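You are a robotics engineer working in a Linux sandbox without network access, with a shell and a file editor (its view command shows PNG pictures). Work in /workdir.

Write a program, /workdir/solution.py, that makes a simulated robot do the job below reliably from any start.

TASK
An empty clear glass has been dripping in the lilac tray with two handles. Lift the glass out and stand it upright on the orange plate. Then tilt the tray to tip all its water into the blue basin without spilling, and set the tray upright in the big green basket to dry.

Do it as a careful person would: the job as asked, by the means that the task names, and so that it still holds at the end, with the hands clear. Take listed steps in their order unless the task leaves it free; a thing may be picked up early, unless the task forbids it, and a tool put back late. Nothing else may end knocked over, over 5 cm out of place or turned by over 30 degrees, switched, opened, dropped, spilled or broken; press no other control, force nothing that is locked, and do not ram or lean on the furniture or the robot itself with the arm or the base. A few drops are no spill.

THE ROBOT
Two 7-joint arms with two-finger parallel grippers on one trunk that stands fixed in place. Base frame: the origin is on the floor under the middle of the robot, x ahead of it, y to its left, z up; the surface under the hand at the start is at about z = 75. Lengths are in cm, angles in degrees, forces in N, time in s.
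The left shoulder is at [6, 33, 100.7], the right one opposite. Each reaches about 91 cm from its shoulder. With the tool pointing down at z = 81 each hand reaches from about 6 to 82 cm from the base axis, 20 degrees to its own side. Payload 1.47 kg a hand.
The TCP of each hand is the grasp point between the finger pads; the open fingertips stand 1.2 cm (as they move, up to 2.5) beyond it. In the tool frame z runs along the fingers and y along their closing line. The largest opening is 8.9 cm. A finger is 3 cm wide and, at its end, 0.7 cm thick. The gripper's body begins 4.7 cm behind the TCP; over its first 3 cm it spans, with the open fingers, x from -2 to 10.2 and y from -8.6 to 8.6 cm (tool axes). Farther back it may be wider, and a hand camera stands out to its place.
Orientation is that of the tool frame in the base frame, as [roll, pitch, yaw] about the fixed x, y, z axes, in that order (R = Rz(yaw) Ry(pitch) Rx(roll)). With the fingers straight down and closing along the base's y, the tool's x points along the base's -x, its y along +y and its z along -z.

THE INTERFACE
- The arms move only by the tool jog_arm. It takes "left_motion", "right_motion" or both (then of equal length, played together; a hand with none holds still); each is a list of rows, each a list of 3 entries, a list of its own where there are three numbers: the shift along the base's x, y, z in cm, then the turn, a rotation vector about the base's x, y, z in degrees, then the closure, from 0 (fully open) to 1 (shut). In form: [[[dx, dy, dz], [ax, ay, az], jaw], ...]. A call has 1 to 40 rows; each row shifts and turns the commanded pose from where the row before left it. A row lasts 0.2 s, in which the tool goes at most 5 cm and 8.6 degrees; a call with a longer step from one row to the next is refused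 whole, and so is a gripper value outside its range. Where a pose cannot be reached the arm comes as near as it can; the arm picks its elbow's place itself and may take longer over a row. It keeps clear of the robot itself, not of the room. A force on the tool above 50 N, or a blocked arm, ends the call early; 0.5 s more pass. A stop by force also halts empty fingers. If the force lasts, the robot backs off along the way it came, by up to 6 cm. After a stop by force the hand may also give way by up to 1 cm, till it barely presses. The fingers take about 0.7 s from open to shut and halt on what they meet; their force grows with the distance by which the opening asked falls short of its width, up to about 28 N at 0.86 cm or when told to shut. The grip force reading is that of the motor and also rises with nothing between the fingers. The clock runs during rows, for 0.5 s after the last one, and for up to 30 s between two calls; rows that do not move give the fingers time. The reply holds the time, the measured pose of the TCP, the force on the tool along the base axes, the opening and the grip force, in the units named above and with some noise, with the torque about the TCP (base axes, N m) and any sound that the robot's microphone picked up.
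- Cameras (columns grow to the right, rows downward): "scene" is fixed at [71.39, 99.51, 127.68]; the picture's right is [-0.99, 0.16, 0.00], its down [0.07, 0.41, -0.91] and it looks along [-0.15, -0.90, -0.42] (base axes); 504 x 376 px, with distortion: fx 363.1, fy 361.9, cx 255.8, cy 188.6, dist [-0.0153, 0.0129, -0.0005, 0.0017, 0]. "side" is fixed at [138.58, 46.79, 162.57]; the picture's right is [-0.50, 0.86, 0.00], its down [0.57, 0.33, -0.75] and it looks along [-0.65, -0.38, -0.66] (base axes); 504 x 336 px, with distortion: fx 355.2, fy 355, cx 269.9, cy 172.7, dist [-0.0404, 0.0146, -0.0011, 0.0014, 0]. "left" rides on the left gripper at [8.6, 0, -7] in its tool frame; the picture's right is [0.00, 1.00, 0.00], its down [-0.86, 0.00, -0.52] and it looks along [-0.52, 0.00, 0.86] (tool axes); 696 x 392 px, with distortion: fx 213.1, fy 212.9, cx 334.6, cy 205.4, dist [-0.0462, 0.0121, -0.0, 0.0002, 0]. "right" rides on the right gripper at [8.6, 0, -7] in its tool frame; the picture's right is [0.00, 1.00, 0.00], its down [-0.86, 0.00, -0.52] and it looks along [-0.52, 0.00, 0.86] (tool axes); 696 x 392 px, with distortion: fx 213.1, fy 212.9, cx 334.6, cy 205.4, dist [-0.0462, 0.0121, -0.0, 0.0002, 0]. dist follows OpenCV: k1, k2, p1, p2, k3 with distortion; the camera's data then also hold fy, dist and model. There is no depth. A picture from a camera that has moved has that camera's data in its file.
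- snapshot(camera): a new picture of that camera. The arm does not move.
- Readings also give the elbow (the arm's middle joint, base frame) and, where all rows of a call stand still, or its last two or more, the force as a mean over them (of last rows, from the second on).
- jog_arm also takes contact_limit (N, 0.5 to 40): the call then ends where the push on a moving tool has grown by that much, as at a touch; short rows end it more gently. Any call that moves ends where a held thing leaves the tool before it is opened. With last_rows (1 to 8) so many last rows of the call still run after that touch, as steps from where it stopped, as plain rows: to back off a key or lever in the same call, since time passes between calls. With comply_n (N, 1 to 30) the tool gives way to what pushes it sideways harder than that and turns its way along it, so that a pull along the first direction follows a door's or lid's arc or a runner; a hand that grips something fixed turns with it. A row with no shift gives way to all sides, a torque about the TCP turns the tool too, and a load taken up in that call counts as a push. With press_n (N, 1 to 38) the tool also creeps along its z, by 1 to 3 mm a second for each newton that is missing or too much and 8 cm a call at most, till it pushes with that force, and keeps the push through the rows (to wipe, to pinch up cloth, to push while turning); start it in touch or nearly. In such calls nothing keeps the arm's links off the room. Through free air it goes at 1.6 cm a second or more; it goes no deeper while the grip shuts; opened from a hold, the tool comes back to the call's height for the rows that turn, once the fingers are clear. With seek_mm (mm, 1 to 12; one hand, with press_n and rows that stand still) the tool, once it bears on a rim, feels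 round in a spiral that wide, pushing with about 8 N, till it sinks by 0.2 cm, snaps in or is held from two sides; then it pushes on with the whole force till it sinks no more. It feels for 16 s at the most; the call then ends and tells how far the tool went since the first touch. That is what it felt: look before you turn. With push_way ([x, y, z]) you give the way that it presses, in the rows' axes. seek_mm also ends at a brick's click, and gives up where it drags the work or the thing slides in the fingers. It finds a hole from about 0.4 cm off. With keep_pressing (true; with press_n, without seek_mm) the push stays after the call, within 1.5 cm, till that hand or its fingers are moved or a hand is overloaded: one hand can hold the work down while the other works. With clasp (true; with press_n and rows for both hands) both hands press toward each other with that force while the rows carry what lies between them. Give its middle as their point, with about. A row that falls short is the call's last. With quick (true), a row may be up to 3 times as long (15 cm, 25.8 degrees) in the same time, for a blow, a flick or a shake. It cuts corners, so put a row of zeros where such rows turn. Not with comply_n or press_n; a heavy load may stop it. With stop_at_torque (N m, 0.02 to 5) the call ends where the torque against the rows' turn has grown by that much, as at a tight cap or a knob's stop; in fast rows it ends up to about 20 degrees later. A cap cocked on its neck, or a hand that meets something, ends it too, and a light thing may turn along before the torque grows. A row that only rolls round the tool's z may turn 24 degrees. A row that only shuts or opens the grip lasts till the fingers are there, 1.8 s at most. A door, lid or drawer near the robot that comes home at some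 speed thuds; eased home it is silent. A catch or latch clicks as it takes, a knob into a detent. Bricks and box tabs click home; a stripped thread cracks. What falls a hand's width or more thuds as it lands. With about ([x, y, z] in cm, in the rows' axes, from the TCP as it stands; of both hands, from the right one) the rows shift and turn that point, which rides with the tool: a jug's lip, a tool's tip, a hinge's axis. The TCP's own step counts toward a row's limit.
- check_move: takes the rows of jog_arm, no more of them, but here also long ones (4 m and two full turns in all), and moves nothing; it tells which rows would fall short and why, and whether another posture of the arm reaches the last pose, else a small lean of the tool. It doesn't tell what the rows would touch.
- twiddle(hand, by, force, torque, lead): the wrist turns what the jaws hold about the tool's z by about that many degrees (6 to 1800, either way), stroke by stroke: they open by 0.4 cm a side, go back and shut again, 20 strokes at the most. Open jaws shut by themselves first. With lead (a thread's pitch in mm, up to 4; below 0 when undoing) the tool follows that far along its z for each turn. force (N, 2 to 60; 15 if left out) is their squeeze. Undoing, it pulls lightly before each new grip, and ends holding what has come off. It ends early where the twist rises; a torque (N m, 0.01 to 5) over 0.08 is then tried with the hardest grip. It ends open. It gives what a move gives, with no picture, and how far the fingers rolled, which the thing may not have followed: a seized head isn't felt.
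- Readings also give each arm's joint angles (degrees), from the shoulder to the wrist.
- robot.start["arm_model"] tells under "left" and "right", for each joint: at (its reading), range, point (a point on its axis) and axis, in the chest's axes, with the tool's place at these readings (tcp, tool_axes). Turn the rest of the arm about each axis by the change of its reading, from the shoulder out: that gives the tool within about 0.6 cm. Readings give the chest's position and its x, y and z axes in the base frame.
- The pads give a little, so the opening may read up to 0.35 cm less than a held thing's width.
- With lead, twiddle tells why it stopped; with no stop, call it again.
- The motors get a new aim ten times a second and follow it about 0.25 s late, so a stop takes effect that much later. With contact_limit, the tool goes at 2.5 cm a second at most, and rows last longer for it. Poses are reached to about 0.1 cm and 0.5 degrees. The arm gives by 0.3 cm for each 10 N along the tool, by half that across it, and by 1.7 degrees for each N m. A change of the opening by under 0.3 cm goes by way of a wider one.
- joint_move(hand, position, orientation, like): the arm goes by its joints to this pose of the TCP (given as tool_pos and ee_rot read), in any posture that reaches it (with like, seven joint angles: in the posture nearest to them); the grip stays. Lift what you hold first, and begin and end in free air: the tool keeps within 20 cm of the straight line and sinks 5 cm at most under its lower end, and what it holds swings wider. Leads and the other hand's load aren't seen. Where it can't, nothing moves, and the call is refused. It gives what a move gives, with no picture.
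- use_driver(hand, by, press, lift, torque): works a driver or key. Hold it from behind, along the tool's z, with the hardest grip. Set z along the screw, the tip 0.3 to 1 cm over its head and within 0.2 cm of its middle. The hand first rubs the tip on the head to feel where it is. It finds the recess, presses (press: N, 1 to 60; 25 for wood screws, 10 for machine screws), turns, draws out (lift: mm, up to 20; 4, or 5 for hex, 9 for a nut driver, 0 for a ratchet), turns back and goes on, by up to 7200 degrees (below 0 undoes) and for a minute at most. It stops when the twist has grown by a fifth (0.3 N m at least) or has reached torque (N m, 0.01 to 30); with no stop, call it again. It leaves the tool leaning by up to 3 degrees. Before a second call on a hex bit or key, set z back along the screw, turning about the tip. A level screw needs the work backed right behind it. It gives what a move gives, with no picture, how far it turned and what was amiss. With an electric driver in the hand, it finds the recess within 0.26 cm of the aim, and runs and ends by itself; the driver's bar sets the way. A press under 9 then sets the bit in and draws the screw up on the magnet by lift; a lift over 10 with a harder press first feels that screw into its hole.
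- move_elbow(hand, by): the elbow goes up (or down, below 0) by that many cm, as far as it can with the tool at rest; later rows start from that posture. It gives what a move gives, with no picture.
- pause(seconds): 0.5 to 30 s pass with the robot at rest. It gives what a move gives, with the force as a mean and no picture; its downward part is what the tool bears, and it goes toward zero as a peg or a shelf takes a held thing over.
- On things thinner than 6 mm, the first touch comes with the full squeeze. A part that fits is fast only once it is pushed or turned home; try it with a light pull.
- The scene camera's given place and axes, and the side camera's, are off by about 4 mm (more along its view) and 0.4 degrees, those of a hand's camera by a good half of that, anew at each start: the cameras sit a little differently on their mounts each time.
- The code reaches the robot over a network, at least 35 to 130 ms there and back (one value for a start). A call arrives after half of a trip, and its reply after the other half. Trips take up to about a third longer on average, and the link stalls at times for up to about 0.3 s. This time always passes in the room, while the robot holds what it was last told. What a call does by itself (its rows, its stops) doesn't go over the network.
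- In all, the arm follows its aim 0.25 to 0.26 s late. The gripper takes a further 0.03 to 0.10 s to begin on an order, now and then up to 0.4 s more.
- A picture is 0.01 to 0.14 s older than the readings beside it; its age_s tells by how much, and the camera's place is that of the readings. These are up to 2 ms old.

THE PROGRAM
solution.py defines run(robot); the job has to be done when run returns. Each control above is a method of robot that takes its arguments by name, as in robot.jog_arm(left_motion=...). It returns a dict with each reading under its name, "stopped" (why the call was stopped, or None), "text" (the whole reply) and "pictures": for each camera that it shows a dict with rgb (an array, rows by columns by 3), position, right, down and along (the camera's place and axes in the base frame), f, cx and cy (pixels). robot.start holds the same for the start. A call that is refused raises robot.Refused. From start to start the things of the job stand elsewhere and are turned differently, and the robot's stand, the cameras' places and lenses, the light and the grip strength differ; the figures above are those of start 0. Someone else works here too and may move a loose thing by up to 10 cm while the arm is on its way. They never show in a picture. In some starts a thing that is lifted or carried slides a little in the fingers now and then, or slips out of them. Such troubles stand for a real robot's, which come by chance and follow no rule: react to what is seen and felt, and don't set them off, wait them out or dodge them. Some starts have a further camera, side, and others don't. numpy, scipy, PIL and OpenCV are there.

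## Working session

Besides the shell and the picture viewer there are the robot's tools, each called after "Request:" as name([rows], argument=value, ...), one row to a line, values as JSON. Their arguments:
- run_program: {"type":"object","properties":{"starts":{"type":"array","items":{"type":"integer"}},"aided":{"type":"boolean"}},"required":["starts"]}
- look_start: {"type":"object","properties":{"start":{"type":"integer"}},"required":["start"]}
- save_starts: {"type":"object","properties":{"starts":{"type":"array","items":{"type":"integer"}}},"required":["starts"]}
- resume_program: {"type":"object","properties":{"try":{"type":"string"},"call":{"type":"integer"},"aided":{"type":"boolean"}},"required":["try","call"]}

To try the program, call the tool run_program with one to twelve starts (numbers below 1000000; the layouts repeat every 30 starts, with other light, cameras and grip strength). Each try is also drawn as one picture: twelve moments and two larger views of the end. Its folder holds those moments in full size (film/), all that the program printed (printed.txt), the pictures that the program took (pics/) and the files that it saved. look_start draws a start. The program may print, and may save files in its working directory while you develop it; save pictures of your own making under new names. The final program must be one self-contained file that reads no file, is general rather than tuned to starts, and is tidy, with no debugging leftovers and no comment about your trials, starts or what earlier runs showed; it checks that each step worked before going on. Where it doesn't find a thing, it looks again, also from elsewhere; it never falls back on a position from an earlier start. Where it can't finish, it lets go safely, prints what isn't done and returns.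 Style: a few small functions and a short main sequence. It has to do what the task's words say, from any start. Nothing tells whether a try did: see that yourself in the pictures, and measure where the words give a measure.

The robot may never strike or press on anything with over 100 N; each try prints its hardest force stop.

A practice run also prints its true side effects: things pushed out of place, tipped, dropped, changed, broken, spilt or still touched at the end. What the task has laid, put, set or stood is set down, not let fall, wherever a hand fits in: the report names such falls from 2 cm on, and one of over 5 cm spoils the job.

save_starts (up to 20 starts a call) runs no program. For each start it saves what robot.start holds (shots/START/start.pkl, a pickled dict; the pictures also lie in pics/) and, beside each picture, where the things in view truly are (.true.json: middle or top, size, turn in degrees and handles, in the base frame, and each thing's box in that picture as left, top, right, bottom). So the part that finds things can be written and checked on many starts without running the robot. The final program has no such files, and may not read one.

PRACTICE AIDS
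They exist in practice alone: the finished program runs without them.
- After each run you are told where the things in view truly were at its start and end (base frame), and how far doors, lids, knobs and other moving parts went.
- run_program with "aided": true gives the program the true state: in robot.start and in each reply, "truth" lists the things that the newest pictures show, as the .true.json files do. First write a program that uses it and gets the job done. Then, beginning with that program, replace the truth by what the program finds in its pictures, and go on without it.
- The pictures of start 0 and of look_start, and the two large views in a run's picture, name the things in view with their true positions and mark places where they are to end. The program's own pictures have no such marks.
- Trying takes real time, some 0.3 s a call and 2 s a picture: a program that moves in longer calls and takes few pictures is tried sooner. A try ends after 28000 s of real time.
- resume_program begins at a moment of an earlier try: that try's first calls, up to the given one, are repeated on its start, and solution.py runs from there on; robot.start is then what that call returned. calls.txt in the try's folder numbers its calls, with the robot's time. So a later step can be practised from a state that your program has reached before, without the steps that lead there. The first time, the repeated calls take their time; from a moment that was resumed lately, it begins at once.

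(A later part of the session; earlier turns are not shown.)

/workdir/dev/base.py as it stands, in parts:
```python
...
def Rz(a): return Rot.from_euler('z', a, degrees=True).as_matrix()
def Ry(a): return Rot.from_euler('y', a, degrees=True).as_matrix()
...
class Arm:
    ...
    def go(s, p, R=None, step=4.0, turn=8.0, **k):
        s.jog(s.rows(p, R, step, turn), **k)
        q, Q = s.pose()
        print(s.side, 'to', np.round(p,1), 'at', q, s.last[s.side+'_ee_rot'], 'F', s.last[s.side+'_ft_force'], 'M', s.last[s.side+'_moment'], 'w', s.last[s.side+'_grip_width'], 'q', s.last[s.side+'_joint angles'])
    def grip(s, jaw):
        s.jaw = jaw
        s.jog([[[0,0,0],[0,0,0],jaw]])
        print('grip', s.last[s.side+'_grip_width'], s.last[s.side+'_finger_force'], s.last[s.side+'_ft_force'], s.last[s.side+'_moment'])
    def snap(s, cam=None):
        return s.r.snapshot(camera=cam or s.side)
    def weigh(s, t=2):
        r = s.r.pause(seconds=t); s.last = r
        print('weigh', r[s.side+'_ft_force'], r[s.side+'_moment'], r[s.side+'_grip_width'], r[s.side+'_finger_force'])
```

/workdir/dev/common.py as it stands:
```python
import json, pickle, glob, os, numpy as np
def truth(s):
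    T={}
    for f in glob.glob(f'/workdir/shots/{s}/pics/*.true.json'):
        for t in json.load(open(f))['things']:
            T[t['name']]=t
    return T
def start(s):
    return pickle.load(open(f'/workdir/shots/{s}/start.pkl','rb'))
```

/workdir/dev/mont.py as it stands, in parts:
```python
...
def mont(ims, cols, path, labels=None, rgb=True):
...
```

Request:
run_program(starts=[0], aided=true)

```text
start 0: the program ran to its end; ended at 33 s after 33 calls; force stops 0; side effects: none; picture: runs/003_start0/film.png
truly, at the start (base frame, cm): tumbler middle [55.0, -3.0, 80.0], turned -90.0 degrees; deep plate middle [65.0, -41.7, 76.5], turned -38.0 degrees; deep tray middle [55.0, -3.0, 78.1], turned 0.0 degrees; rinsing basin middle [52.7, 35.0, 80.3], turned -89.0 degrees; basket top [93.5, 27.9, 75.7], turned 175.0 degrees; enamel mug middle [40.0, -36.5, 79.0], turned -90.0 degrees
truly, at the end (base frame, cm): tumbler middle [55.0, -3.0, 80.0], turned -90.0 degrees; deep plate middle [65.0, -41.7, 76.5], turned -38.0 degrees; deep tray middle [55.0, -3.0, 78.1], turned 0.0 degrees; rinsing basin middle [52.7, 35.0, 80.3], turned -89.0 degrees; basket top [93.5, 27.9, 75.7], turned 175.0 degrees; enamel mug middle [40.0, -36.5, 79.0], turned -90.0 degrees; soap tub middle [94.0, -41.8, 78.7], turned -90.0 degrees; lid middle [34.0, 78.0, 96.4], turned -75.0 degrees
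, 67.0, -150.0]
left to [55 -3 92] at [54.83 -3.   91.75] [180.0, -24.5, -179.8] F [-0.3, 0.6, -0.9] M [-0.01, -0.01, -0.04] w 8.89 q [35.3, 56.1, -11.6, 40.1, 21.4, 105.9, -150.8]
left to [55 -3 92] at [54.88 -2.95 91.9 ] [-175.5, -7.0, 116.3] F [-1.0, -0.9, 0.1] M [0.05, -0.05, -0.05] w 8.89 q [-1.8, 81.4, 105.7, 66.4, -82.9, 114.5, -175.5]
left to [55  7 87] at [54.73 -2.69 91.78] [-175.5, -7.2, 115.9] F [-0.5, -0.6, 0.1] M [-0.02, 0.0, 0.01] w 8.89 q [-0.9, 85.6, 111.8, 67.2, -89.0, 118.8, -175.3]
left to [55  9 87] at [54.84 -1.64 91.26] [-175.3, -4.1, 114.9] F [0.8, 0.4, -0.1] M [-0.02, 0.01, 0.01] w 8.89 q [-4.9, 90.6, 116.5, 74.2, -92.8, 119.0, -175.1]
left to [55  9 95] at [55.03  9.09 95.06] [179.9, 0.2, 179.8] F [-0.3, 0.2, -0.2] M [0.0, -0.01, 0.01] w 8.89 q [-23.5, 93.7, 122.1, 94.3, -91.8, 122.3, -111.0]
left to [55  8 86] at [55.    7.93 85.96] [179.9, -0.3, -179.9] F [-0.3, 0.3, 0.7] M [-0.03, 0.0, 0.03] w 8.89 q [-27.4, 99.2, 112.0, 100.1, -95.5, 113.3, -110.1]
left to [43  8 86] at [42.75  8.13 85.94] [-180.0, 0.1, -179.9] F [-0.5, 1.0, 0.0] M [0.0, -0.03, -0.02] w 8.89 q [-38.2, 97.1, 108.6, 124.4, -85.5, 109.3, -94.1]
left to [40  8 80] at [40.11  7.79 80.  ] [-180.0, 34.7, 179.6] F [0.8, -0.9, -0.2] M [-0.01, 0.03, 0.02] w 8.89 q [-45.7, 91.7, 91.3, 152.9, -123.4, 101.2, -77.2]
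left to [ 45   8 100] at [45.03  8.07 99.98] [-179.9, 0.3, 179.9] F [-0.1, -0.6, -0.7] M [0.0, 0.0, 0.0] w 8.89 q [-29.3, 85.5, 123.0, 107.4, -74.5, 119.5, -96.7]
left to [ 55  35 105] at [ 54.97  35.07 105.15] [179.8, -0.2, 179.9] F [0.2, -0.4, 0.0] M [-0.01, 0.03, 0.01] w 8.89 q [-52.0, 85.2, 131.3, 93.1, -80.9, 131.1, -133.7]
left to [ 70  30 115] at [ 66.76  31.11 112.95] [-180.0, 0.3, -179.6] F [-1.0, 0.5, -0.5] M [-0.03, -0.02, -0.04] w 8.89 q [-12.5, 59.0, 112.7, 24.4, -96.5, 127.1, -163.6]
left to [ 76  30 110] at [ 67.76  31.04 112.61] [-179.8, 1.6, -179.6] F [0.7, 0.1, -0.5] M [0.01, 0.01, 0.0] w 8.89 q [-11.5, 59.2, 111.9, 22.9, -97.2, 125.0, -164.5]
left to [ 70  10 110] at [ 67.84  28.7  112.28] [-179.7, 1.5, -179.7] F [-0.2, -0.5, -0.2] M [-0.03, -0.01, -0.02] w 8.89 q [-6.5, 59.7, 117.5, 19.4, -105.4, 125.9, -164.5]
left to [ 60  45 110] at [ 60.22  45.03 109.88] [179.7, -0.1, -179.9] F [0.4, 1.1, -0.2] M [0.02, 0.01, -0.02] w 8.89 q [-48.1, 76.1, 131.9, 67.4, -92.4, 133.9, -156.3]
right to [ 60 -40 100] at [ 60.17 -40.11 100.17] [179.9, -0.2, -180.0] F [0.6, 0.4, 0.1] M [-0.03, 0.0, 0.0] w 8.86 q [114.3, -37.0, -101.1, 91.7, -36.5, 82.1, -163.6]
```

```bash
cd /workdir/runs/003_start0; ls . pics film; head -40 printed.txt | cut -c1-400; cat calls.txt | cut -c1-150 | head -40
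```

```text
.:
calls.txt
film
film.png
pics
printed.txt
solution.py

film:
00_0s.png
01_6s.png
02_6s.png
03_12s.png
04_12s.png
05_18s.png
06_18s.png
07_24s.png
08_24s.png
09_31s.png
10_31s.png
11_33s.png

pics:
000_left.json
000_left.png
000_right.json
000_right.png
000_scene.json
000_scene.png
000_side.json
000_side.png
003_left.json
003_left.png
006_left.json
006_left.png
008_left.json
008_left.png
010_left.json
010_left.png
013_left.json
013_left.png
015_left.json
015_left.png
018_left.json
018_left.png
021_left.json
021_left.png
023_left.json
023_left.png
027_left.json
027_left.png
029_left.json
029_left.png
031_left.json
031_left.png
033_left.json
033_left.png
036_left.json
036_left.png
038_right.json
038_right.png
right to [ 40 -35 115] at [ 39.91 -34.9  114.94] [179.8, 0.0, -179.9] F [1.2, 1.3, -0.9] M [-0.05, 0.0, -0.03] w 8.86 q [59.9, -37.1, -39.8, 109.0, -22.9, 100.2, -158.0]
t: 1.6
left_tool_pos: [34.97, 17.66, 117.53]
left_ee_rot: [179.9, -0.1, -180.0]
left_ft_force: [0.0, 0.3, 0.2]
left_moment: [-0.02, 0.0, -0.01]
left_grip_width: 8.89
left_finger_force: 0.1
left_joint angles: [54.4, -26.5, -17.9, 106.0, -8.0, 99.4, -143.0]
left_elbow: [2.35, 41.09, 129.38]
right_tool_pos: [39.91, -34.9, 114.94]
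right_ee_rot: [179.8, 0.0, -179.9]
right_ft_force: [1.2, 1.3, -0.9]
right_moment: [-0.05, 0.0, -0.03]
right_grip_width: 8.86
right_finger_force: 0.1
right_joint angles: [59.9, -37.1, -39.8, 109.0, -22.9, 100.2, -158.0]
right_elbow: [1.78, -47.19, 126.59]
right joints allow a turn about the tool's z of: [360.0, -70.0]
chest position: [-0.0, 0.03, 100.71]
chest axes: [[1.0, 0.0, 0.0], [0.0, 1.0, -0.0002], [0.0, 0.0002, 1.0]]
dict_keys(['stopped', 'text', 't', 'left_tool_pos', 'left_ee_rot', 'left_ft_force', 'left_moment', 'left_grip_width', 'left_finger_force', 'left_joint angles', 'left_elbow', 'right_tool_pos', 'right_ee_rot', 'right_ft_force', 'right_moment', 'right_grip_width', 'right_finger_force', 'right_joint angles', 'right_elbow', "right joints allow a turn about the tool's z of", 'chest position', 'chest axe
left to [ 55  -3 105] at [ 55.03  -2.83 105.07] [179.8, -0.2, -180.0] F [1.0, 0.0, -1.2] M [-0.01, 0.0, 0.01] w 8.89 q [48.7, 29.6, -19.5, 64.5, 9.5, 87.7, -148.8]
taken dict_keys(['stopped', 'text', 'taken', 'truth', 'pictures'])
left to [55 -3 92] at [55.19 -3.23 92.25] [180.0, 0.0, -180.0] F [-0.6, -0.2, -0.3] M [0.0, -0.06, 0.0] w 8.89 q [51.3, 30.9, -19.6, 84.0, 10.8, 67.0, -150.0]
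left to [55 -3 92] at [54.83 -3.   91.75] [180.0, -24.5, -179.8] F [-0.3, 0.6, -0.9] M [-0.01, -0.01, -0.04] w 8.89 q [35.3, 56.1, -11.6, 40.1, 21.4, 105.9, -150.8]
left to [55 -3 92] at [54.88 -2.95 91.9 ] [-175.5, -7.0, 116.3] F [-1.0, -0.9, 0.1] M [0.05, -0.05, -0.05] w 8.89 q [-1.8, 81.4, 105.7, 66.4, -82.9, 114.5, -175.5]
left to [55  7 87] at [54.73 -2.69 91.78] [-175.5, -7.2, 115.9] F [-0.5, -0.6, 0.1] M [-0.02, 0.0, 0.01] w 8.89 q [-0.9, 85.6, 111.8, 67.2, -89.0, 118.8, -175.3]
left to [55  9 87] at [54.84 -1.64 91.26] [-175.3, -4.1, 114.9] F [0.8, 0.4, -0.1] M [-0.02, 0.01, 0.01] w 8.89 q [-4.9, 90.6, 116.5, 74.2, -92.8, 119.0, -175.1]
left to [55  9 95] at [55.03  9.09 95.06] [179.9, 0.2, 179.8] F [-0.3, 0.2, -0.2] M [0.0, -0.01, 0.01] w 8.89 q [-23.5, 93.7, 122.1, 94.3, -91.8, 122.3, -111.0]
left to [55  8 86] at [55.    7.93 85.96] [179.9, -0.3, -179.9] F [-0.3, 0.3, 0.7] M [-0.03, 0.0, 0.03] w 8.89 q [-27.4, 99.2, 112.0, 100.1, -95.5, 113.3, -110.1]
left to [43  8 86] at [42.75  8.13 85.94] [-180.0, 0.1, -179.9] F [-0.5, 1.0, 0.0] M [0.0, -0.03, -0.02] w 8.89 q [-38.2, 97.1, 108.6, 124.4, -85.5, 109.3, -94.1]
left to [40  8 80] at [40.11  7.79 80.  ] [-180.0, 34.7, 179.6] F [0.8, -0.9, -0.2] M [-0.01, 0.03, 0.02] w 8.89 q [-45.7, 91.7, 91.3, 152.9, -123.4, 101.2, -77.2]
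left to [ 45   8 100] at [45.03  8.07 99.98] [-179.9, 0.3, 179.9] F [-0.1, -0.6, -0.7] M [0.0, 0.0, 0.0] w 8.89 q [-29.3, 85.5, 123.0, 107.4, -74.5, 119.5, -96.7]
left to [ 55  35 105] at [ 54.97  35.07 105.15] [179.8, -0.2, 179.9] F [0.2, -0.4, 0.0] M [-0.01, 0.03, 0.01] w 8.89 q [-52.0, 85.2, 131.3, 93.1, -80.9, 131.1, -133.7]
left to [ 70  30 115] at [ 66.76  31.11 112.95] [-180.0, 0.3, -179.6] F [-1.0, 0.5, -0.5] M [-0.03, -0.02, -0.04] w 8.89 q [-12.5, 59.0, 112.7, 24.4, -96.5, 127.1, -163.6]
left to [ 76  30 110] at [ 67.76  31.04 112.61] [-179.8, 1.6, -179.6] F [0.7, 0.1, -0.5] M [0.01, 0.01, 0.0] w 8.89 q [-11.5, 59.2, 111.9, 22.9, -97.2, 125.0, -164.5]
left to [ 70  10 110] at [ 67.84  28.7  112.28] [-179.7, 1.5, -179.7] F [-0.2, -0.5, -0.2] M [-0.03, -0.01, -0.02] w 8.89 q [-6.5, 59.7, 117.5, 19.4, -105.4, 125.9, -164.5]
left to [ 60  45 110] at [ 60.22  45.03 109.88] [179.7, -0.1, -179.9] F [0.4, 1.1, -0.2] M [0.02, 0.01, -0.02] w 8.89 q [-48.1, 76.1, 131.9, 67.4, -92.4, 133.9, -156.3]
right to [ 60 -40 100] at [ 60.17 -40.11 100.17] [179.9, -0.2, -180.0] F [0.6, 0.4, 0.1] M [-0.03, 0.0, 0.0] w 8.86 q [114.3, -37.0, -101.1, 91.7, -36.5, 82.1, -163.6]
1 1.6 s jog_arm
2 3.8 s jog_arm
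3 3.9 s snapshot
4 6.0 s jog_arm
5 6.1 s snapshot
6 7.6 s jog_arm
7 7.7 s snapshot
8 10.0 s jog_arm
9 10.1 s snapshot
10 11.6 s jog_arm
11 11.7 s snapshot
12 12.6 s jog_arm
13 12.6 s snapshot
14 15.0 s jog_arm
15 16.1 s jog_arm
16 16.2 s snapshot
17 17.6 s jog_arm
18 17.6 s snapshot
19 19.2 s jog_arm
20 19.3 s snapshot
21 21.0 s jog_arm
22 24.0 s jog_arm
23 24.0 s snapshot
24 25.9 s jog_arm
25 25.9 s snapshot
26 27.5 s jog_arm
27 27.5 s snapshot
28 28.7 s jog_arm
29 28.7 s snapshot
30 31.1 s jog_arm
31 31.2 s snapshot
32 33.1 s jog_arm
33 33.2 s snapshot
```

```bash
cd /workdir/dev; cat >> common.py <<'E'
import cv2
def pic(run, n):
    f=glob.glob(f'/workdir/runs/{run}*/pics/{n}.png')[0]
    d=json.load(open(f[:-4]+'.json'))
    for k in ('position','right','down','along','dist'): d[k]=np.array(d[k],float)
    d['rgb']=cv2.imread(f)[...,::-1].copy()
    return d
E
python3 -c "
from common import *; from mont import *
ns=['003_left','006_left','008_left','010_left','018_left','021_left','023_left','029_left','038_right']
mont([pic('003',n)['rgb'] for n in ns],3,'v/m1.png',ns)
"
```

```text
(no output)
```

View /workdir/dev/v/m1.png

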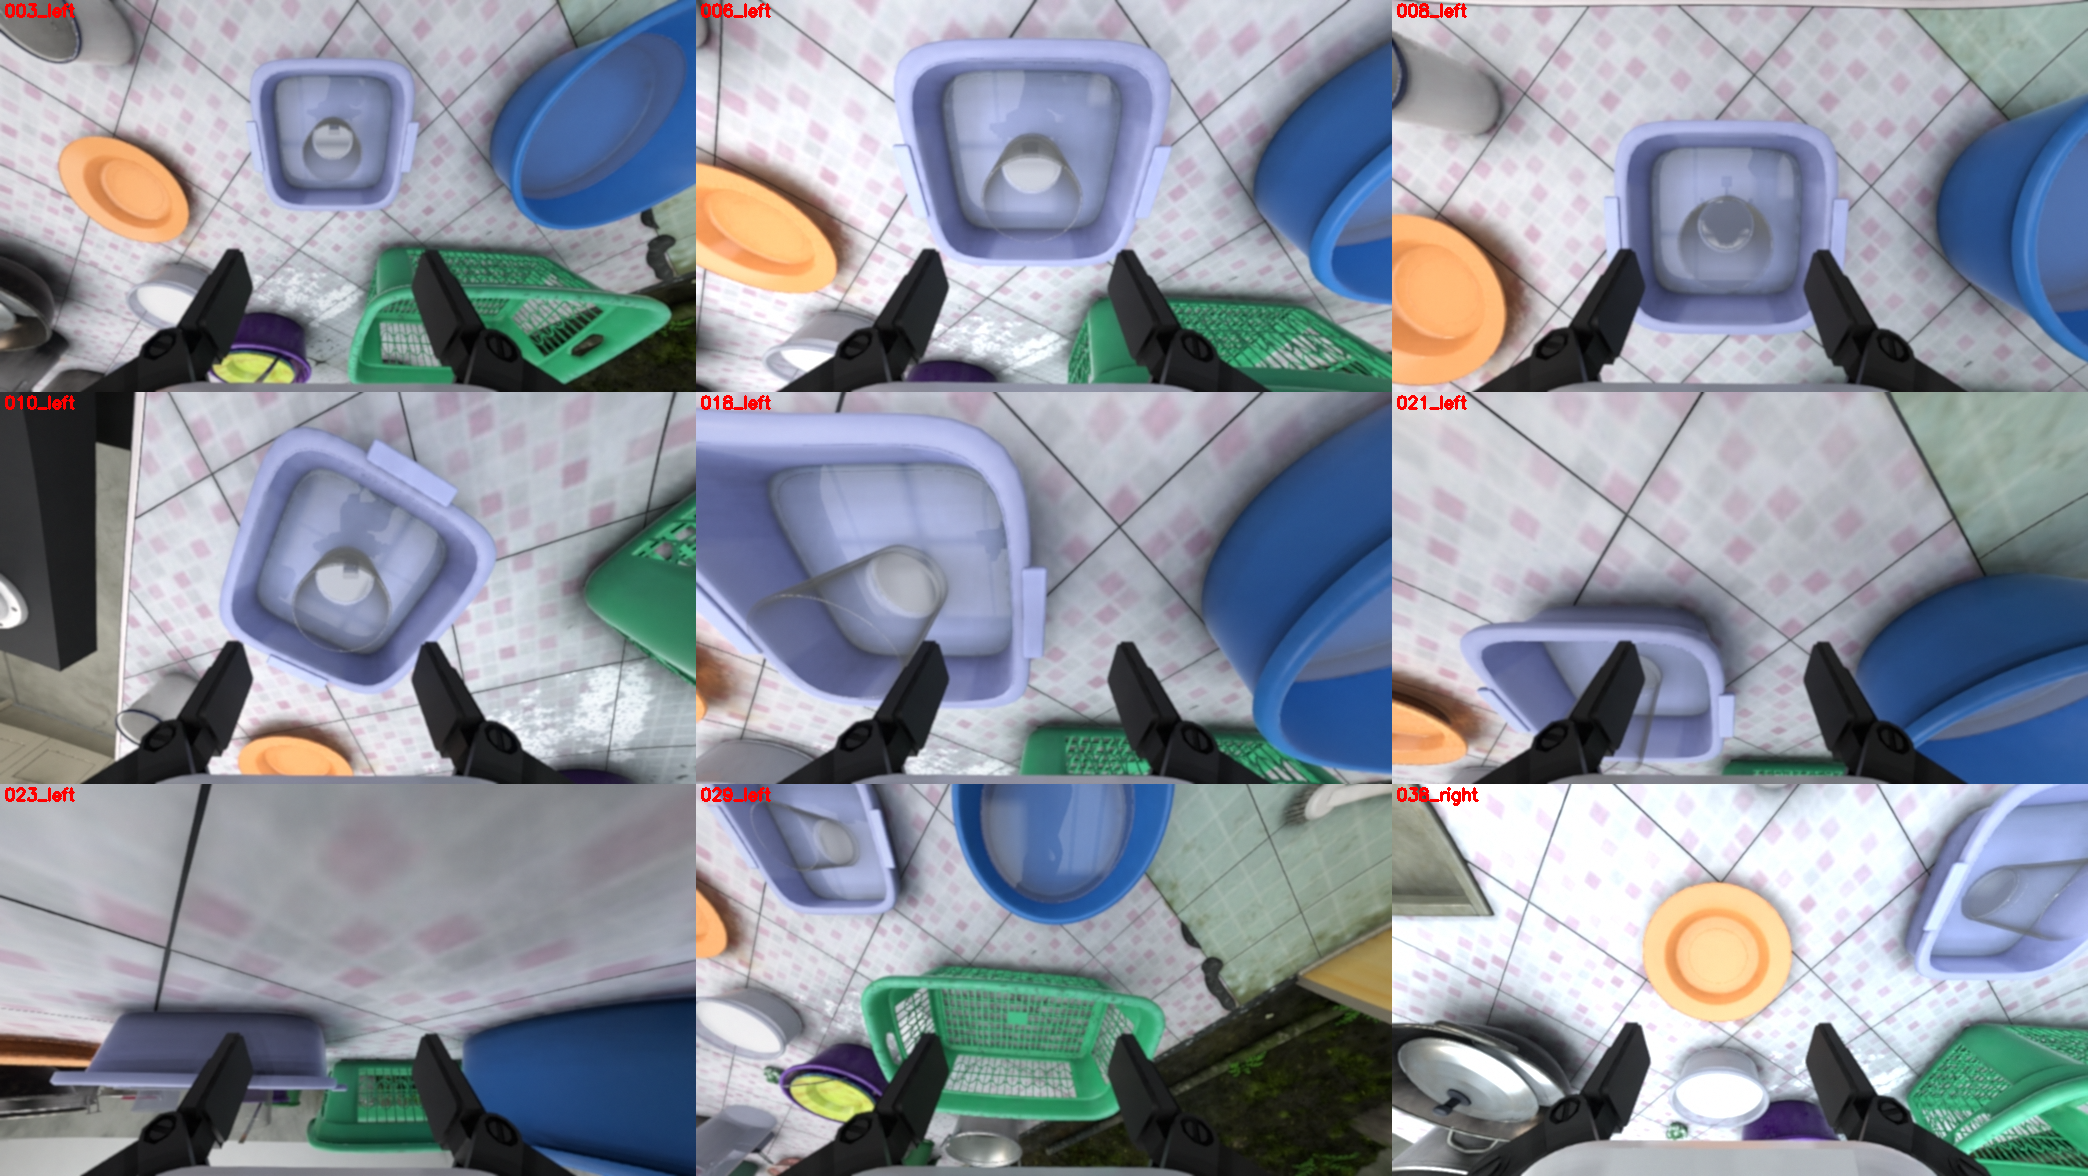

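```bash
cd /workdir/dev; cat >> common.py <<'E'
def project(c, P):
    d=np.asarray(P,float)-c['position']
    z=d@c['along']; x=d@c['right']/z; y=d@c['down']/z
    k1,k2,p1,p2,k3=c['dist']; r=x*x+y*y
    g=1+k1*r+k2*r*r+k3*r**3
    u=c['f']*(x*g+2*p1*x*y+p2*(r+2*x*x))+c['cx']; v=c['fy']*(y*g+p1*(r+2*y*y)+2*p2*x*y)+c['cy']
    bad=(z<=0)|(r>6)
    return np.stack([np.where(bad,-1e4,u),np.where(bad,-1e4,v)],-1)
def plane(c, o, a, b, ra, rb, res, grid=1):
    A=np.arange(ra[0],ra[1],res); B=np.arange(rb[0],rb[1],res)
    P=np.array(o,float)+A[None,:,None]*np.array(a,float)+B[:,None,None]*np.array(b,float)
    uv=project(c,P).astype(np.float32)
    im=cv2.remap(c['rgb'],uv[...,0],uv[...,1],cv2.INTER_CUBIC)
    if grid:
        ov=im.copy()
        for t in range(int(np.ceil(ra[0]/grid)),int(ra[1]/grid)+1):
            x=int(round((t*grid-ra[0])/res)); cv2.line(ov,(x,0),(x,im.shape[0]),(255,0,0) if t%5==0 else (0,0,0),1)
        for t in range(int(np.ceil(rb[0]/grid)),int(rb[1]/grid)+1):
            y=int(round((t*grid-rb[0])/res)); cv2.line(ov,(0,y),(im.shape[1],y),(255,0,0) if t%5==0 else (0,0,0),1)
        im=cv2.addWeighted(im,.75,ov,.25,0)
    return im
E
python3 -c "
from common import *; from mont import *
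a=plane(pic('003','006_left'),[55,-3,81.0],[0,1,0],[1,0,0],(-14,14),(-14,14),.04)
b=plane(pic('003','003_left'),[55,-3,81.0],[0,1,0],[1,0,0],(-14,14),(-14,14),.04)
c=plane(pic('003','023_left'),[47.5,-3,75],[0,1,0],[0,0,-1],(-14,14),(-12,3),.04)
d=plane(pic('003','023_left'),[52,-3,75],[0,1,0],[0,0,-1],(-14,14),(-12,3),.04)
print(pic('003','023_left')['position'])
cv2.imwrite('v/m1.png',np.vstack([np.hstack([a,b]),np.hstack([c,d])])[...,::-1])
"
```

```text
[29.06  7.87 80.9 ]
```

View /workdir/dev/v/m1.png

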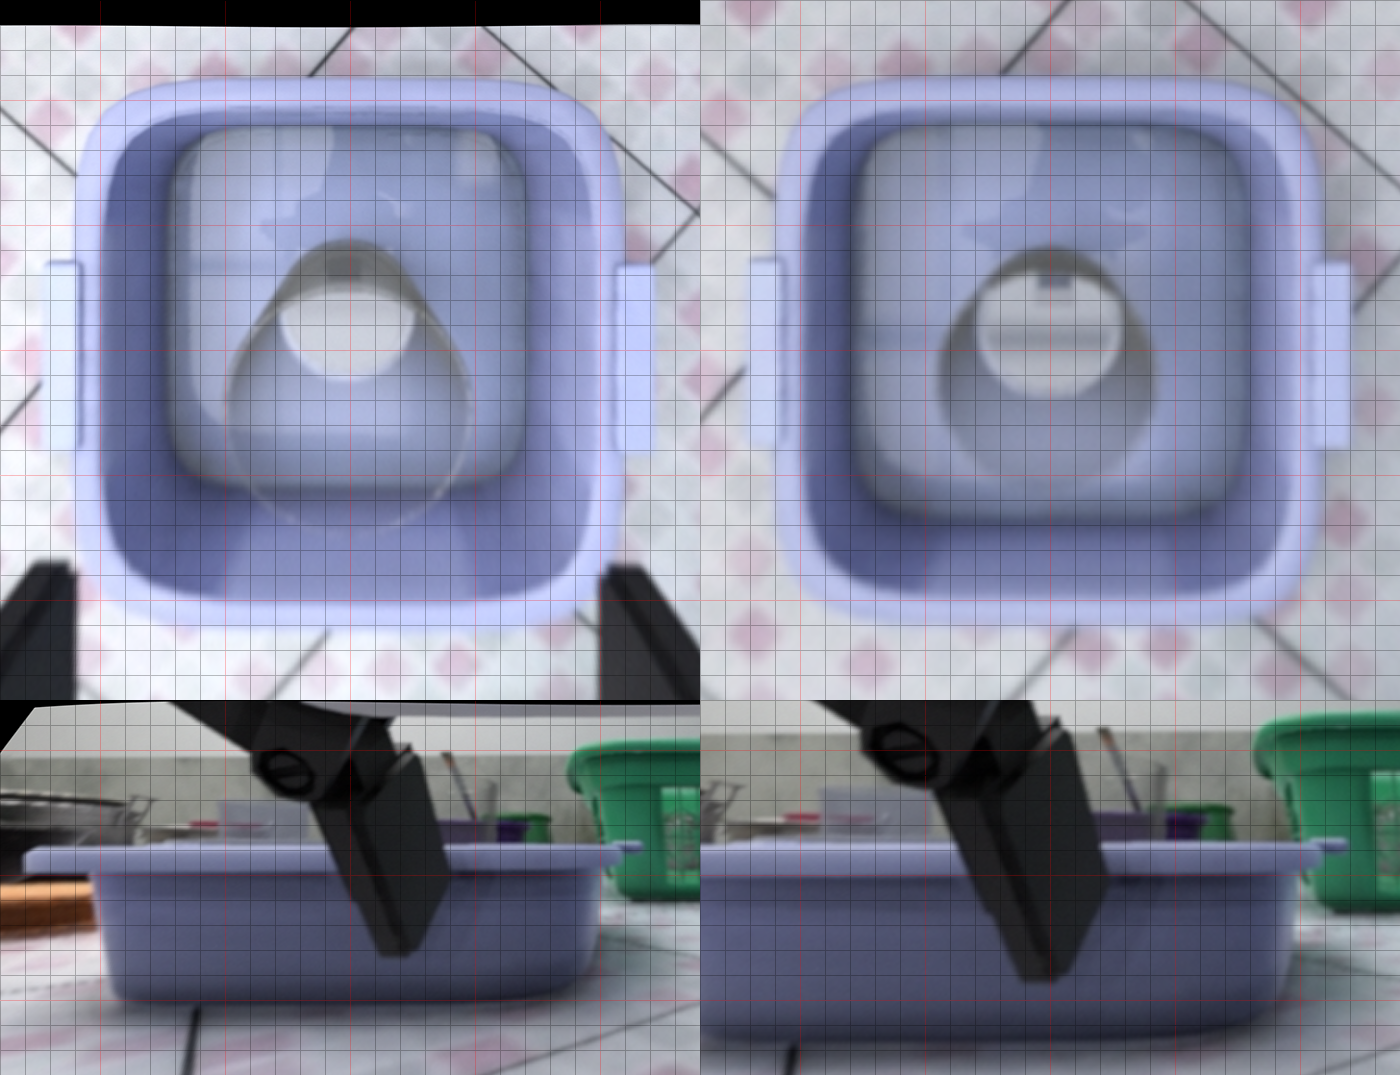

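```bash
cd /workdir/dev; python3 -c "
from common import *; from mont import *
ya=np.radians(175-180); ex=[np.cos(ya),np.sin(ya),0]; ey=[-np.sin(ya),np.cos(ya),0]
ims=[]
S=start(0)['pictures']; S2=start(30)['pictures']
for z in (91,93,95):
  for c in (S['side'],S2['side'],pic('003','029_left')):
    ims.append(plane(c,[93.5,27.9,z],ey,ex,(-32,32),(-23,23),.1,grid=5))
mont(ims,3,'v/m1.png',[91]*3+[93]*3+[95]*3)
print(S2['side']['position'])
"
```

```text
[139.73 -18.51 178.38]
```

View /workdir/dev/v/m1.png

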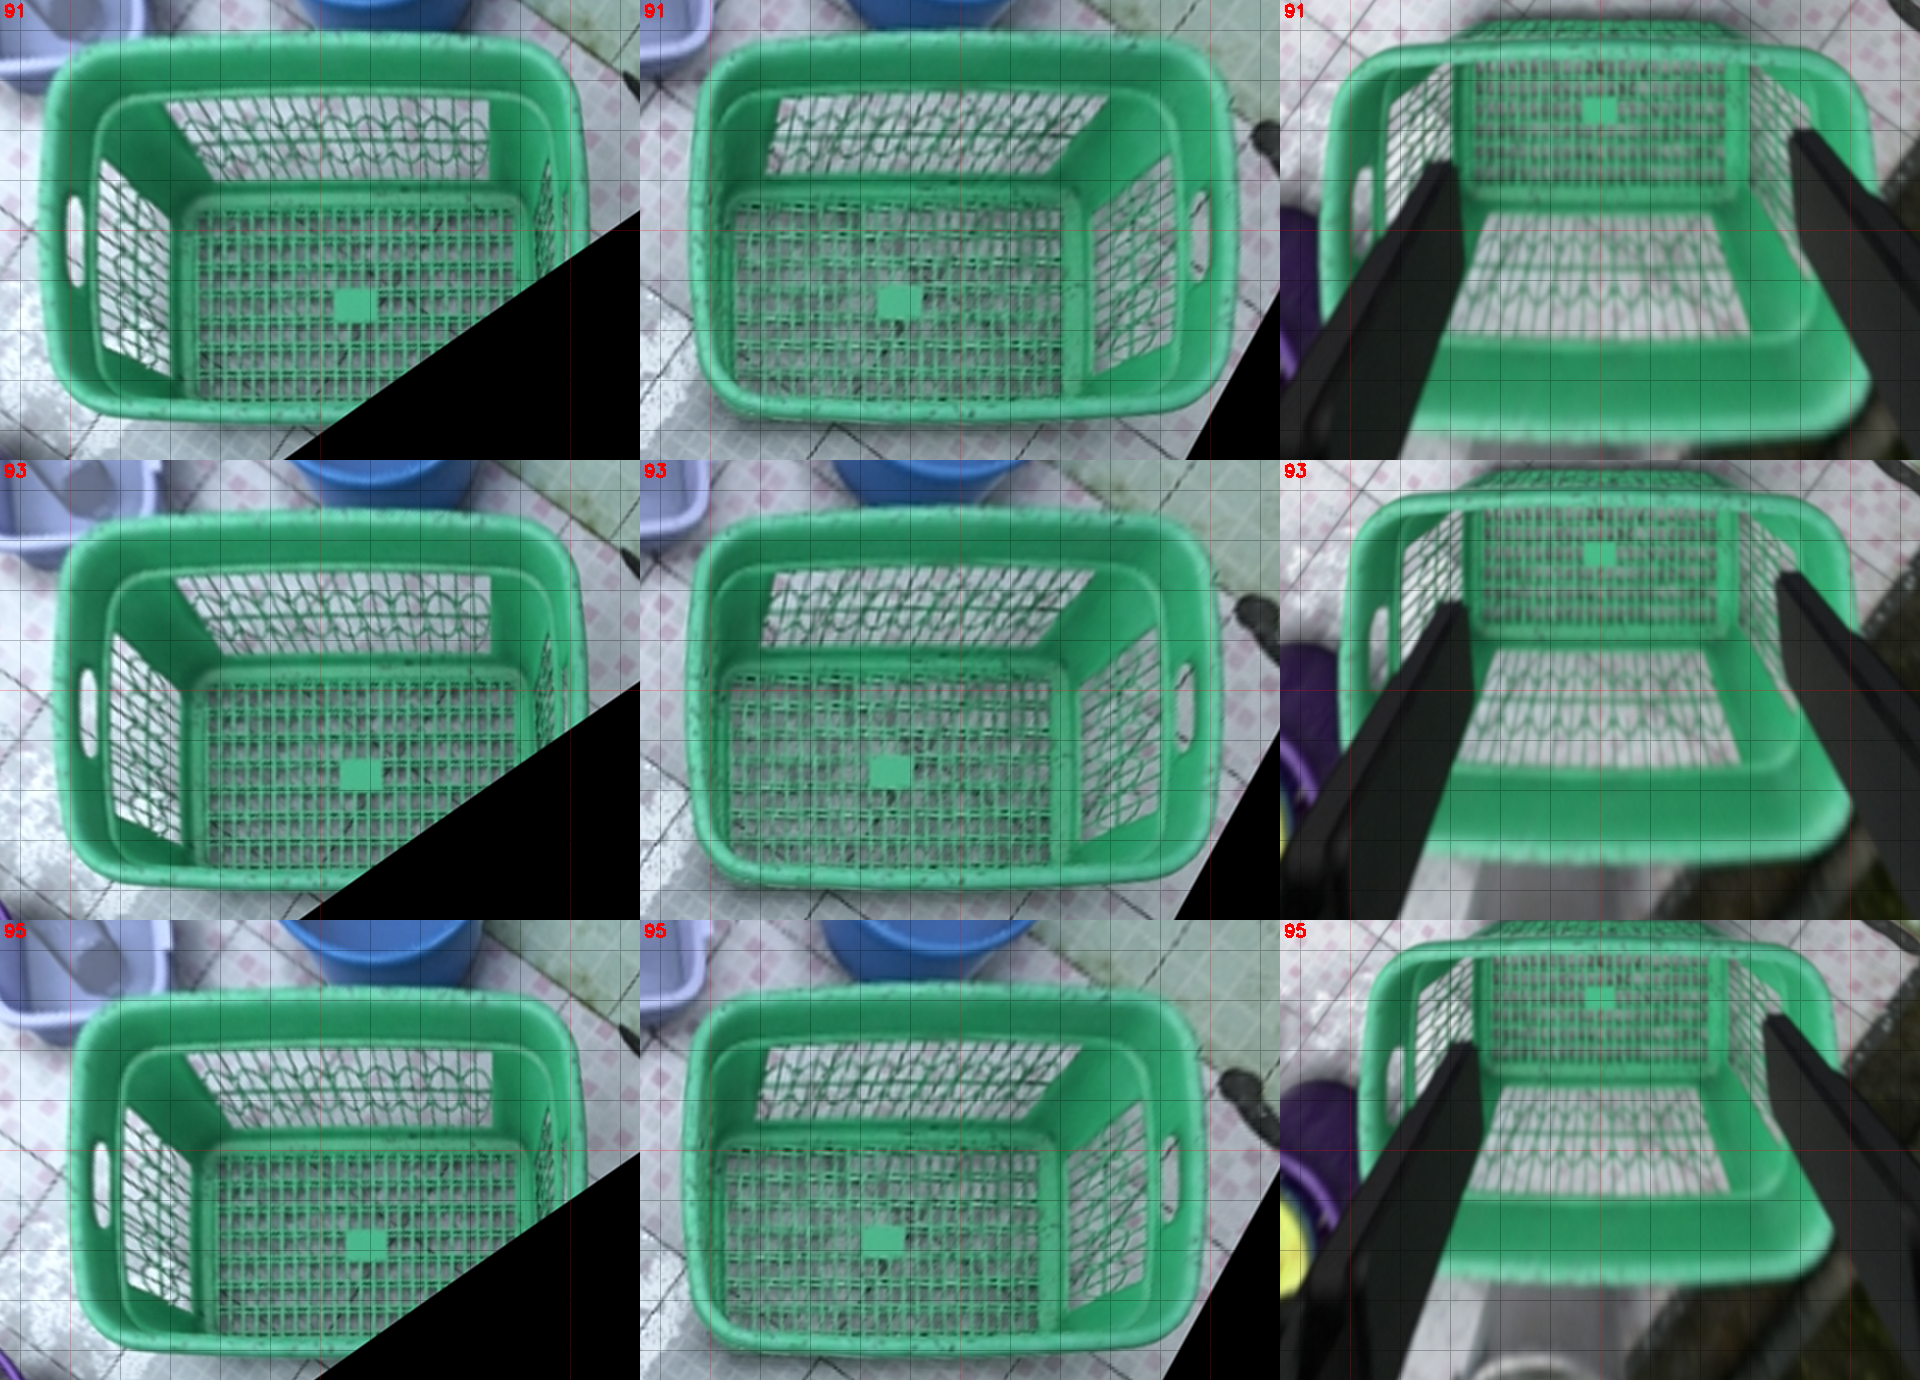

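```bash
cd /workdir; cat >> dev/base.py <<'E'
def tool(az, tilt=0.0):
    return Rz(az) @ Ry(-tilt) @ np.diag([1.0, -1.0, -1.0])
def truth(reply):
    return {t['name']: t for t in reply['truth']}
E
python3 - <<'E'
import re
s=open('/workdir/dev/base.py').read()
s=s.replace("""print(s.side, 'to', np.round(p,1), 'at', q, s.last[s.side+'_ee_rot'], 'F', s.last[s.side+'_ft_force'], 'M', s.last[s.side+'_moment'], 'w', s.last[s.side+'_grip_width'], 'q', s.last[s.side+'_joint angles'])""",
"""e = 0 if R is None else np.degrees(Rot.from_matrix(R@Q.T).magnitude())
        print(s.side[0], q, 'err %.1f %.1f'%(np.linalg.norm(q-p), e), 'F', s.last[s.side+'_ft_force'], 'w', s.last[s.side+'_grip_width'], 'q', np.round(s.last[s.side+'_joint angles']).astype(int).tolist())""")
open('/workdir/dev/base.py','w').write(s)
E
cat dev/base.py > solution.py; cat >> solution.py <<'E'
def run(robot):
    L, R = Arm(robot,'left'), Arm(robot,'right')
    T = truth(robot.start)
    g = np.array(T['tumbler']['centre']); p = np.array(T['deep plate']['centre']); t=np.array(T['deep tray']['centre'])
    L.go([36,36,112], tool(270,35))
    G = tool(65,20); z=G[:,2]
    at = np.array([g[0],g[1],81.6])
    R.go(at+[0,0,18], G); R.snap(); 
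    R.go(at+[0,0,12]-6*G[:,0]*[1,1,0], G); R.snap()
    R.go(at+[0,0,7], G); R.snap(); R.weigh()
    R.go(at, G, contact_limit=4); R.snap(); L.snap()
    R.grip(0.25); R.weigh()
    R.go(at+[0,0,3], G, step=1); R.weigh()
    R.go(at+[0,0,14], G, step=3); R.snap(); R.weigh()
    G=tool(20,20)
    R.go([p[0],p[1],94], G, step=3); R.snap()
    R.go([p[0],p[1],84], G, step=3); R.snap()
    R.go([p[0],p[1],80], G, step=.3, contact_limit=3); print(R.last['stopped']); R.weigh()
    R.grip(0)
    R.go([p[0],p[1],96], G, step=3); R.snap()
    H = tool(270,32)
    at = np.array([t[0]-10.4, t[1], 79.6])
    R.go([50,-30,95], tool(-60,-45), step=4); R.snap()
    L.go(at+[0,0,15], H); L.snap()
    L.jaw=0.45
    L.go(at+[0,0,8], H); L.snap(); L.weigh(); R.snap()
    L.go(at, H, contact_limit=4); L.snap(); L.weigh()
    L.grip(1); L.weigh(); L.snap(); R.snap()
    for dz in (0.5,1,2,3,5):
        L.go(at+[0,0,dz], H, step=.4); L.weigh()
    L.snap(); R.snap(); r=L.snap('side'); print(truth(r)['deep tray'])
    L.weigh(10); r=L.snap('side'); print(truth(r)['deep tray'])
E
```

```text
(no output)
```

Request:
run_program(starts=[0], aided=true)

```text
start 0: the program ran to its end; ended at 90 s after 57 calls; force stops 0; side effects: lilac box is still touched; picture: runs/004_start0/film.png
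truly, at the start (base frame, cm): tumbler middle [55.0, -3.0, 80.0], turned -90.0 degrees; deep plate middle [65.0, -41.7, 76.5], turned -38.0 degrees; deep tray middle [55.0, -3.0, 78.1], turned 0.0 degrees; rinsing basin middle [52.7, 35.0, 80.3], turned -89.0 degrees; basket top [93.5, 27.9, 75.7], turned 175.0 degrees; enamel mug middle [40.0, -36.5, 79.0], turned -90.0 degrees
truly, at the end (base frame, cm): tumbler middle [65.0, -41.8, 80.0], turned -135.0 degrees; deep plate middle [65.0, -41.7, 76.5], turned -38.0 degrees; deep tray middle [53.9, -3.0, 80.7], turned 1.0 degrees; rinsing basin middle [52.7, 35.0, 80.3], turned -89.0 degrees; basket top [93.5, 27.9, 75.7], turned 175.0 degrees; enamel mug middle [40.0, -36.5, 79.0], turned -90.0 degrees
.6, -2.1] [-0.01, 0.0, 0.02] 7.66 25.1
r [ 65.09 -41.48  94.28] err 0.4 0.2 F [-0.3, -0.4, -2.7] w 7.66 q [32, 20, -48, 108, 37, 46, -55]
r [ 64.65 -41.79  83.83] err 0.4 0.3 F [0.2, 0.4, -2.9] w 7.66 q [25, 29, -38, 112, 49, 35, -66]
STOP stopped in row 11 (right hand): the force on the tool changed by as much as was asked; the commanded pose now lies on the row's line, as far along as the tool got
r [ 65.05 -41.77  81.5 ] err 1.5 0.3 F [-0.5, -1.0, -1.4] w 7.66 q [22, 32, -35, 111, 53, 34, -69]
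stopped in row 11 (right hand): the force on the tool changed by as much as was asked; the commanded pose now lies on the row's line, as far along as the tool got
weigh [-0.6, 0.5, -1.9] [0.01, 0.0, 0.0] 7.66 25.9
grip 8.87 0.1 [0.3, 0.0, -0.1] [0.0, 0.0, 0.02]
r [ 64.87 -41.73  96.15] err 0.2 0.2 F [-0.3, -0.4, 0.0] w 8.87 q [29, 18, -45, 107, 32, 48, -52]
r [ 50.22 -29.92  94.82] err 0.3 0.2 F [0.2, 0.3, -0.8] w 8.87 q [29, 27, -51, 99, 45, 104, 28]
l [44.48 -2.96 94.77] err 0.2 0.3 F [-0.2, 0.5, 0.4] w 8.89 q [45, 2, -10, 125, 42, 41, -84]
l [44.66 -2.88 87.64] err 0.1 0.3 F [0.6, 0.1, -1.0] w 4.9 q [44, 9, -8, 128, 53, 34, -96]
weigh [-0.1, 0.0, 0.6] [0.02, -0.01, 0.03] 4.9 0.1
l [44.7  -2.81 79.37] err 0.3 0.3 F [-0.6, -0.6, 0.6] w 4.9 q [41, 20, -3, 127, 67, 27, -111]
weigh [0.5, -0.2, 0.2] [0.04, 0.01, -0.02] 4.9 0.1
grip 1.57 27.2 [-0.4, -0.6, 4.4] [0.11, -0.96, -0.08]
weigh [-0.3, -0.1, 3.9] [0.12, -0.91, -0.06] 1.57 27.9
l [44.77 -3.08 80.16] err 0.2 0.4 F [2.4, 1.9, 3.6] w 1.57 q [42, 20, -3, 126, 66, 28, -109]
weigh [-0.2, 0.1, 4.8] [0.21, -0.97, 0.08] 1.57 28.2
l [44.56 -3.07 80.61] err 0.1 0.2 F [1.8, -0.2, 3.7] w 1.57 q [42, 19, -3, 127, 65, 28, -109]
weigh [1.8, -0.1, 3.6] [0.23, -0.93, 0.02] 1.57 27.8
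l [44.51 -3.04 81.47] err 0.2 0.6 F [0.7, 0.5, 2.9] w 1.44 q [42, 18, -4, 127, 63, 30, -106]
weigh [1.5, 0.1, 3.2] [-0.12, -0.72, 0.05] 1.44 27.6
l [44.47 -2.99 82.24] err 0.4 2.1 F [0.7, -0.3, -2.0] w 1.44 q [42, 17, -5, 126, 60, 32, -103]
weigh [-0.2, 0.0, -2.0] [0.02, 0.23, -0.02] 1.44 27.8
l [44.67 -2.95 84.64] err 0.1 0.6 F [0.0, -0.2, -1.4] w 1.48 q [42, 13, -5, 128, 58, 30, -101]
weigh [0.4, -0.5, -2.3] [-0.04, 0.23, 0.02] 1.48 27.3
{'name': 'deep tray', 'centre': [53.9, -3.0, 80.8], 'size': [22.2, 24.2, 6.2], 'yaw': 1.0, 'tilt': 16, 'foot_top_z': [74.7, 86.8]}
weigh [-0.2, -0.2, -2.2] [0.0, 0.27, -0.02] 1.48 26.9
{'name': 'deep tray', 'centre': [53.9, -3.0, 80.7], 'size': [22.2, 24.2, 6.2], 'yaw': 1.0, 'tilt': 16, 'foot_top_z': [74.7, 86.8]}
```

```bash
cd /workdir/dev; head -16 ../runs/004_start0/printed.txt | cut -c1-200; ls ../runs/004_start0/pics/*.png | xargs -n1 basename | tr '\n' ' '; cat > show.py <<'E'
import sys
from common import *; from mont import *
run=sys.argv[1]; cols=int(sys.argv[2]); sc=float(sys.argv[3]); ns=sys.argv[4:]
if not ns: ns=sorted(os.path.basename(f)[:-4] for f in glob.glob(f'/workdir/runs/{run}*/pics/*.png') if '000_' not in f)
mont([cv2.resize(pic(run,n)['rgb'],None,fx=sc,fy=sc,interpolation=cv2.INTER_AREA if sc<1 else cv2.INTER_CUBIC) for n in ns],cols,'/workdir/dev/v/m1.png',ns)
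E
python3 show.py 004 4 0.72
```

```text
l [ 36.05  35.98 112.06] err 0.1 0.0 F [0.7, -0.5, 0.2] w 8.89 q [24, -36, -39, 122, 13, 93, -98]
r [55.12 -3.11 99.64] err 0.2 0.0 F [1.0, -0.1, 0.1] w 8.86 q [54, 9, -29, 108, 22, 50, -50]
r [52.74 -8.11 93.88] err 0.3 0.1 F [-0.3, 0.7, 0.6] w 8.86 q [52, 4, -29, 123, 23, 41, -57]
r [54.99 -3.08 88.59] err 0.1 0.1 F [-0.4, 0.5, 0.1] w 8.86 q [56, 18, -29, 116, 34, 37, -61]
weigh [1.0, 0.4, 0.7] [0.0, -0.01, -0.01] 8.86 0.1
r [55.1  -2.96 81.47] err 0.2 0.0 F [0.7, 0.3, 0.7] w 8.86 q [51, 26, -22, 116, 44, 30, -70]
grip 7.66 26.0 [0.7, 0.3, -0.8] [0.01, -0.02, 0.0]
weigh [-0.2, 0.7, -0.3] [-0.02, -0.01, 0.02] 7.66 26.5
r [54.79 -2.88 84.55] err 0.2 0.4 F [0.3, -0.3, -2.6] w 7.66 q [53, 22, -24, 117, 39, 32, -65]
weigh [0.4, -0.3, -3.0] [-0.04, -0.01, 0.0] 7.66 25.6
r [55.03 -3.01 95.29] err 0.3 0.1 F [0.3, 1.5, -2.5] w 7.66 q [55, 12, -29, 112, 25, 44, -54]
weigh [-0.7, 0.6, -2.1] [-0.01, 0.0, 0.02] 7.66 25.1
r [ 65.09 -41.48  94.28] err 0.4 0.2 F [-0.3, -0.4, -2.7] w 7.66 q [32, 20, -48, 108, 37, 46, -55]
r [ 64.65 -41.79  83.83] err 0.4 0.3 F [0.2, 0.4, -2.9] w 7.66 q [25, 29, -38, 112, 49, 35, -66]
STOP stopped in row 11 (right hand): the force on the tool changed by as much as was asked; the commanded pose now lies on the row's line, as far along as the tool got
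r [ 65.05 -41.77  81.5 ] err 1.5 0.3 F [-0.5, -1.0, -1.4] w 7.66 q [22, 32, -35, 111, 53, 34, -69]
000_left.png 000_right.png 000_scene.png 000_side.png 004_right.png 006_right.png 008_right.png 012_right.png 013_left.png 020_right.png 024_right.png 026_right.png 032_right.png 035_right.png 037_left.png 039_left.png 042_right.png 044_left.png 049_left.png 050_right.png 064_left.png 065_right.png 066_side.png 069_side.png 
```

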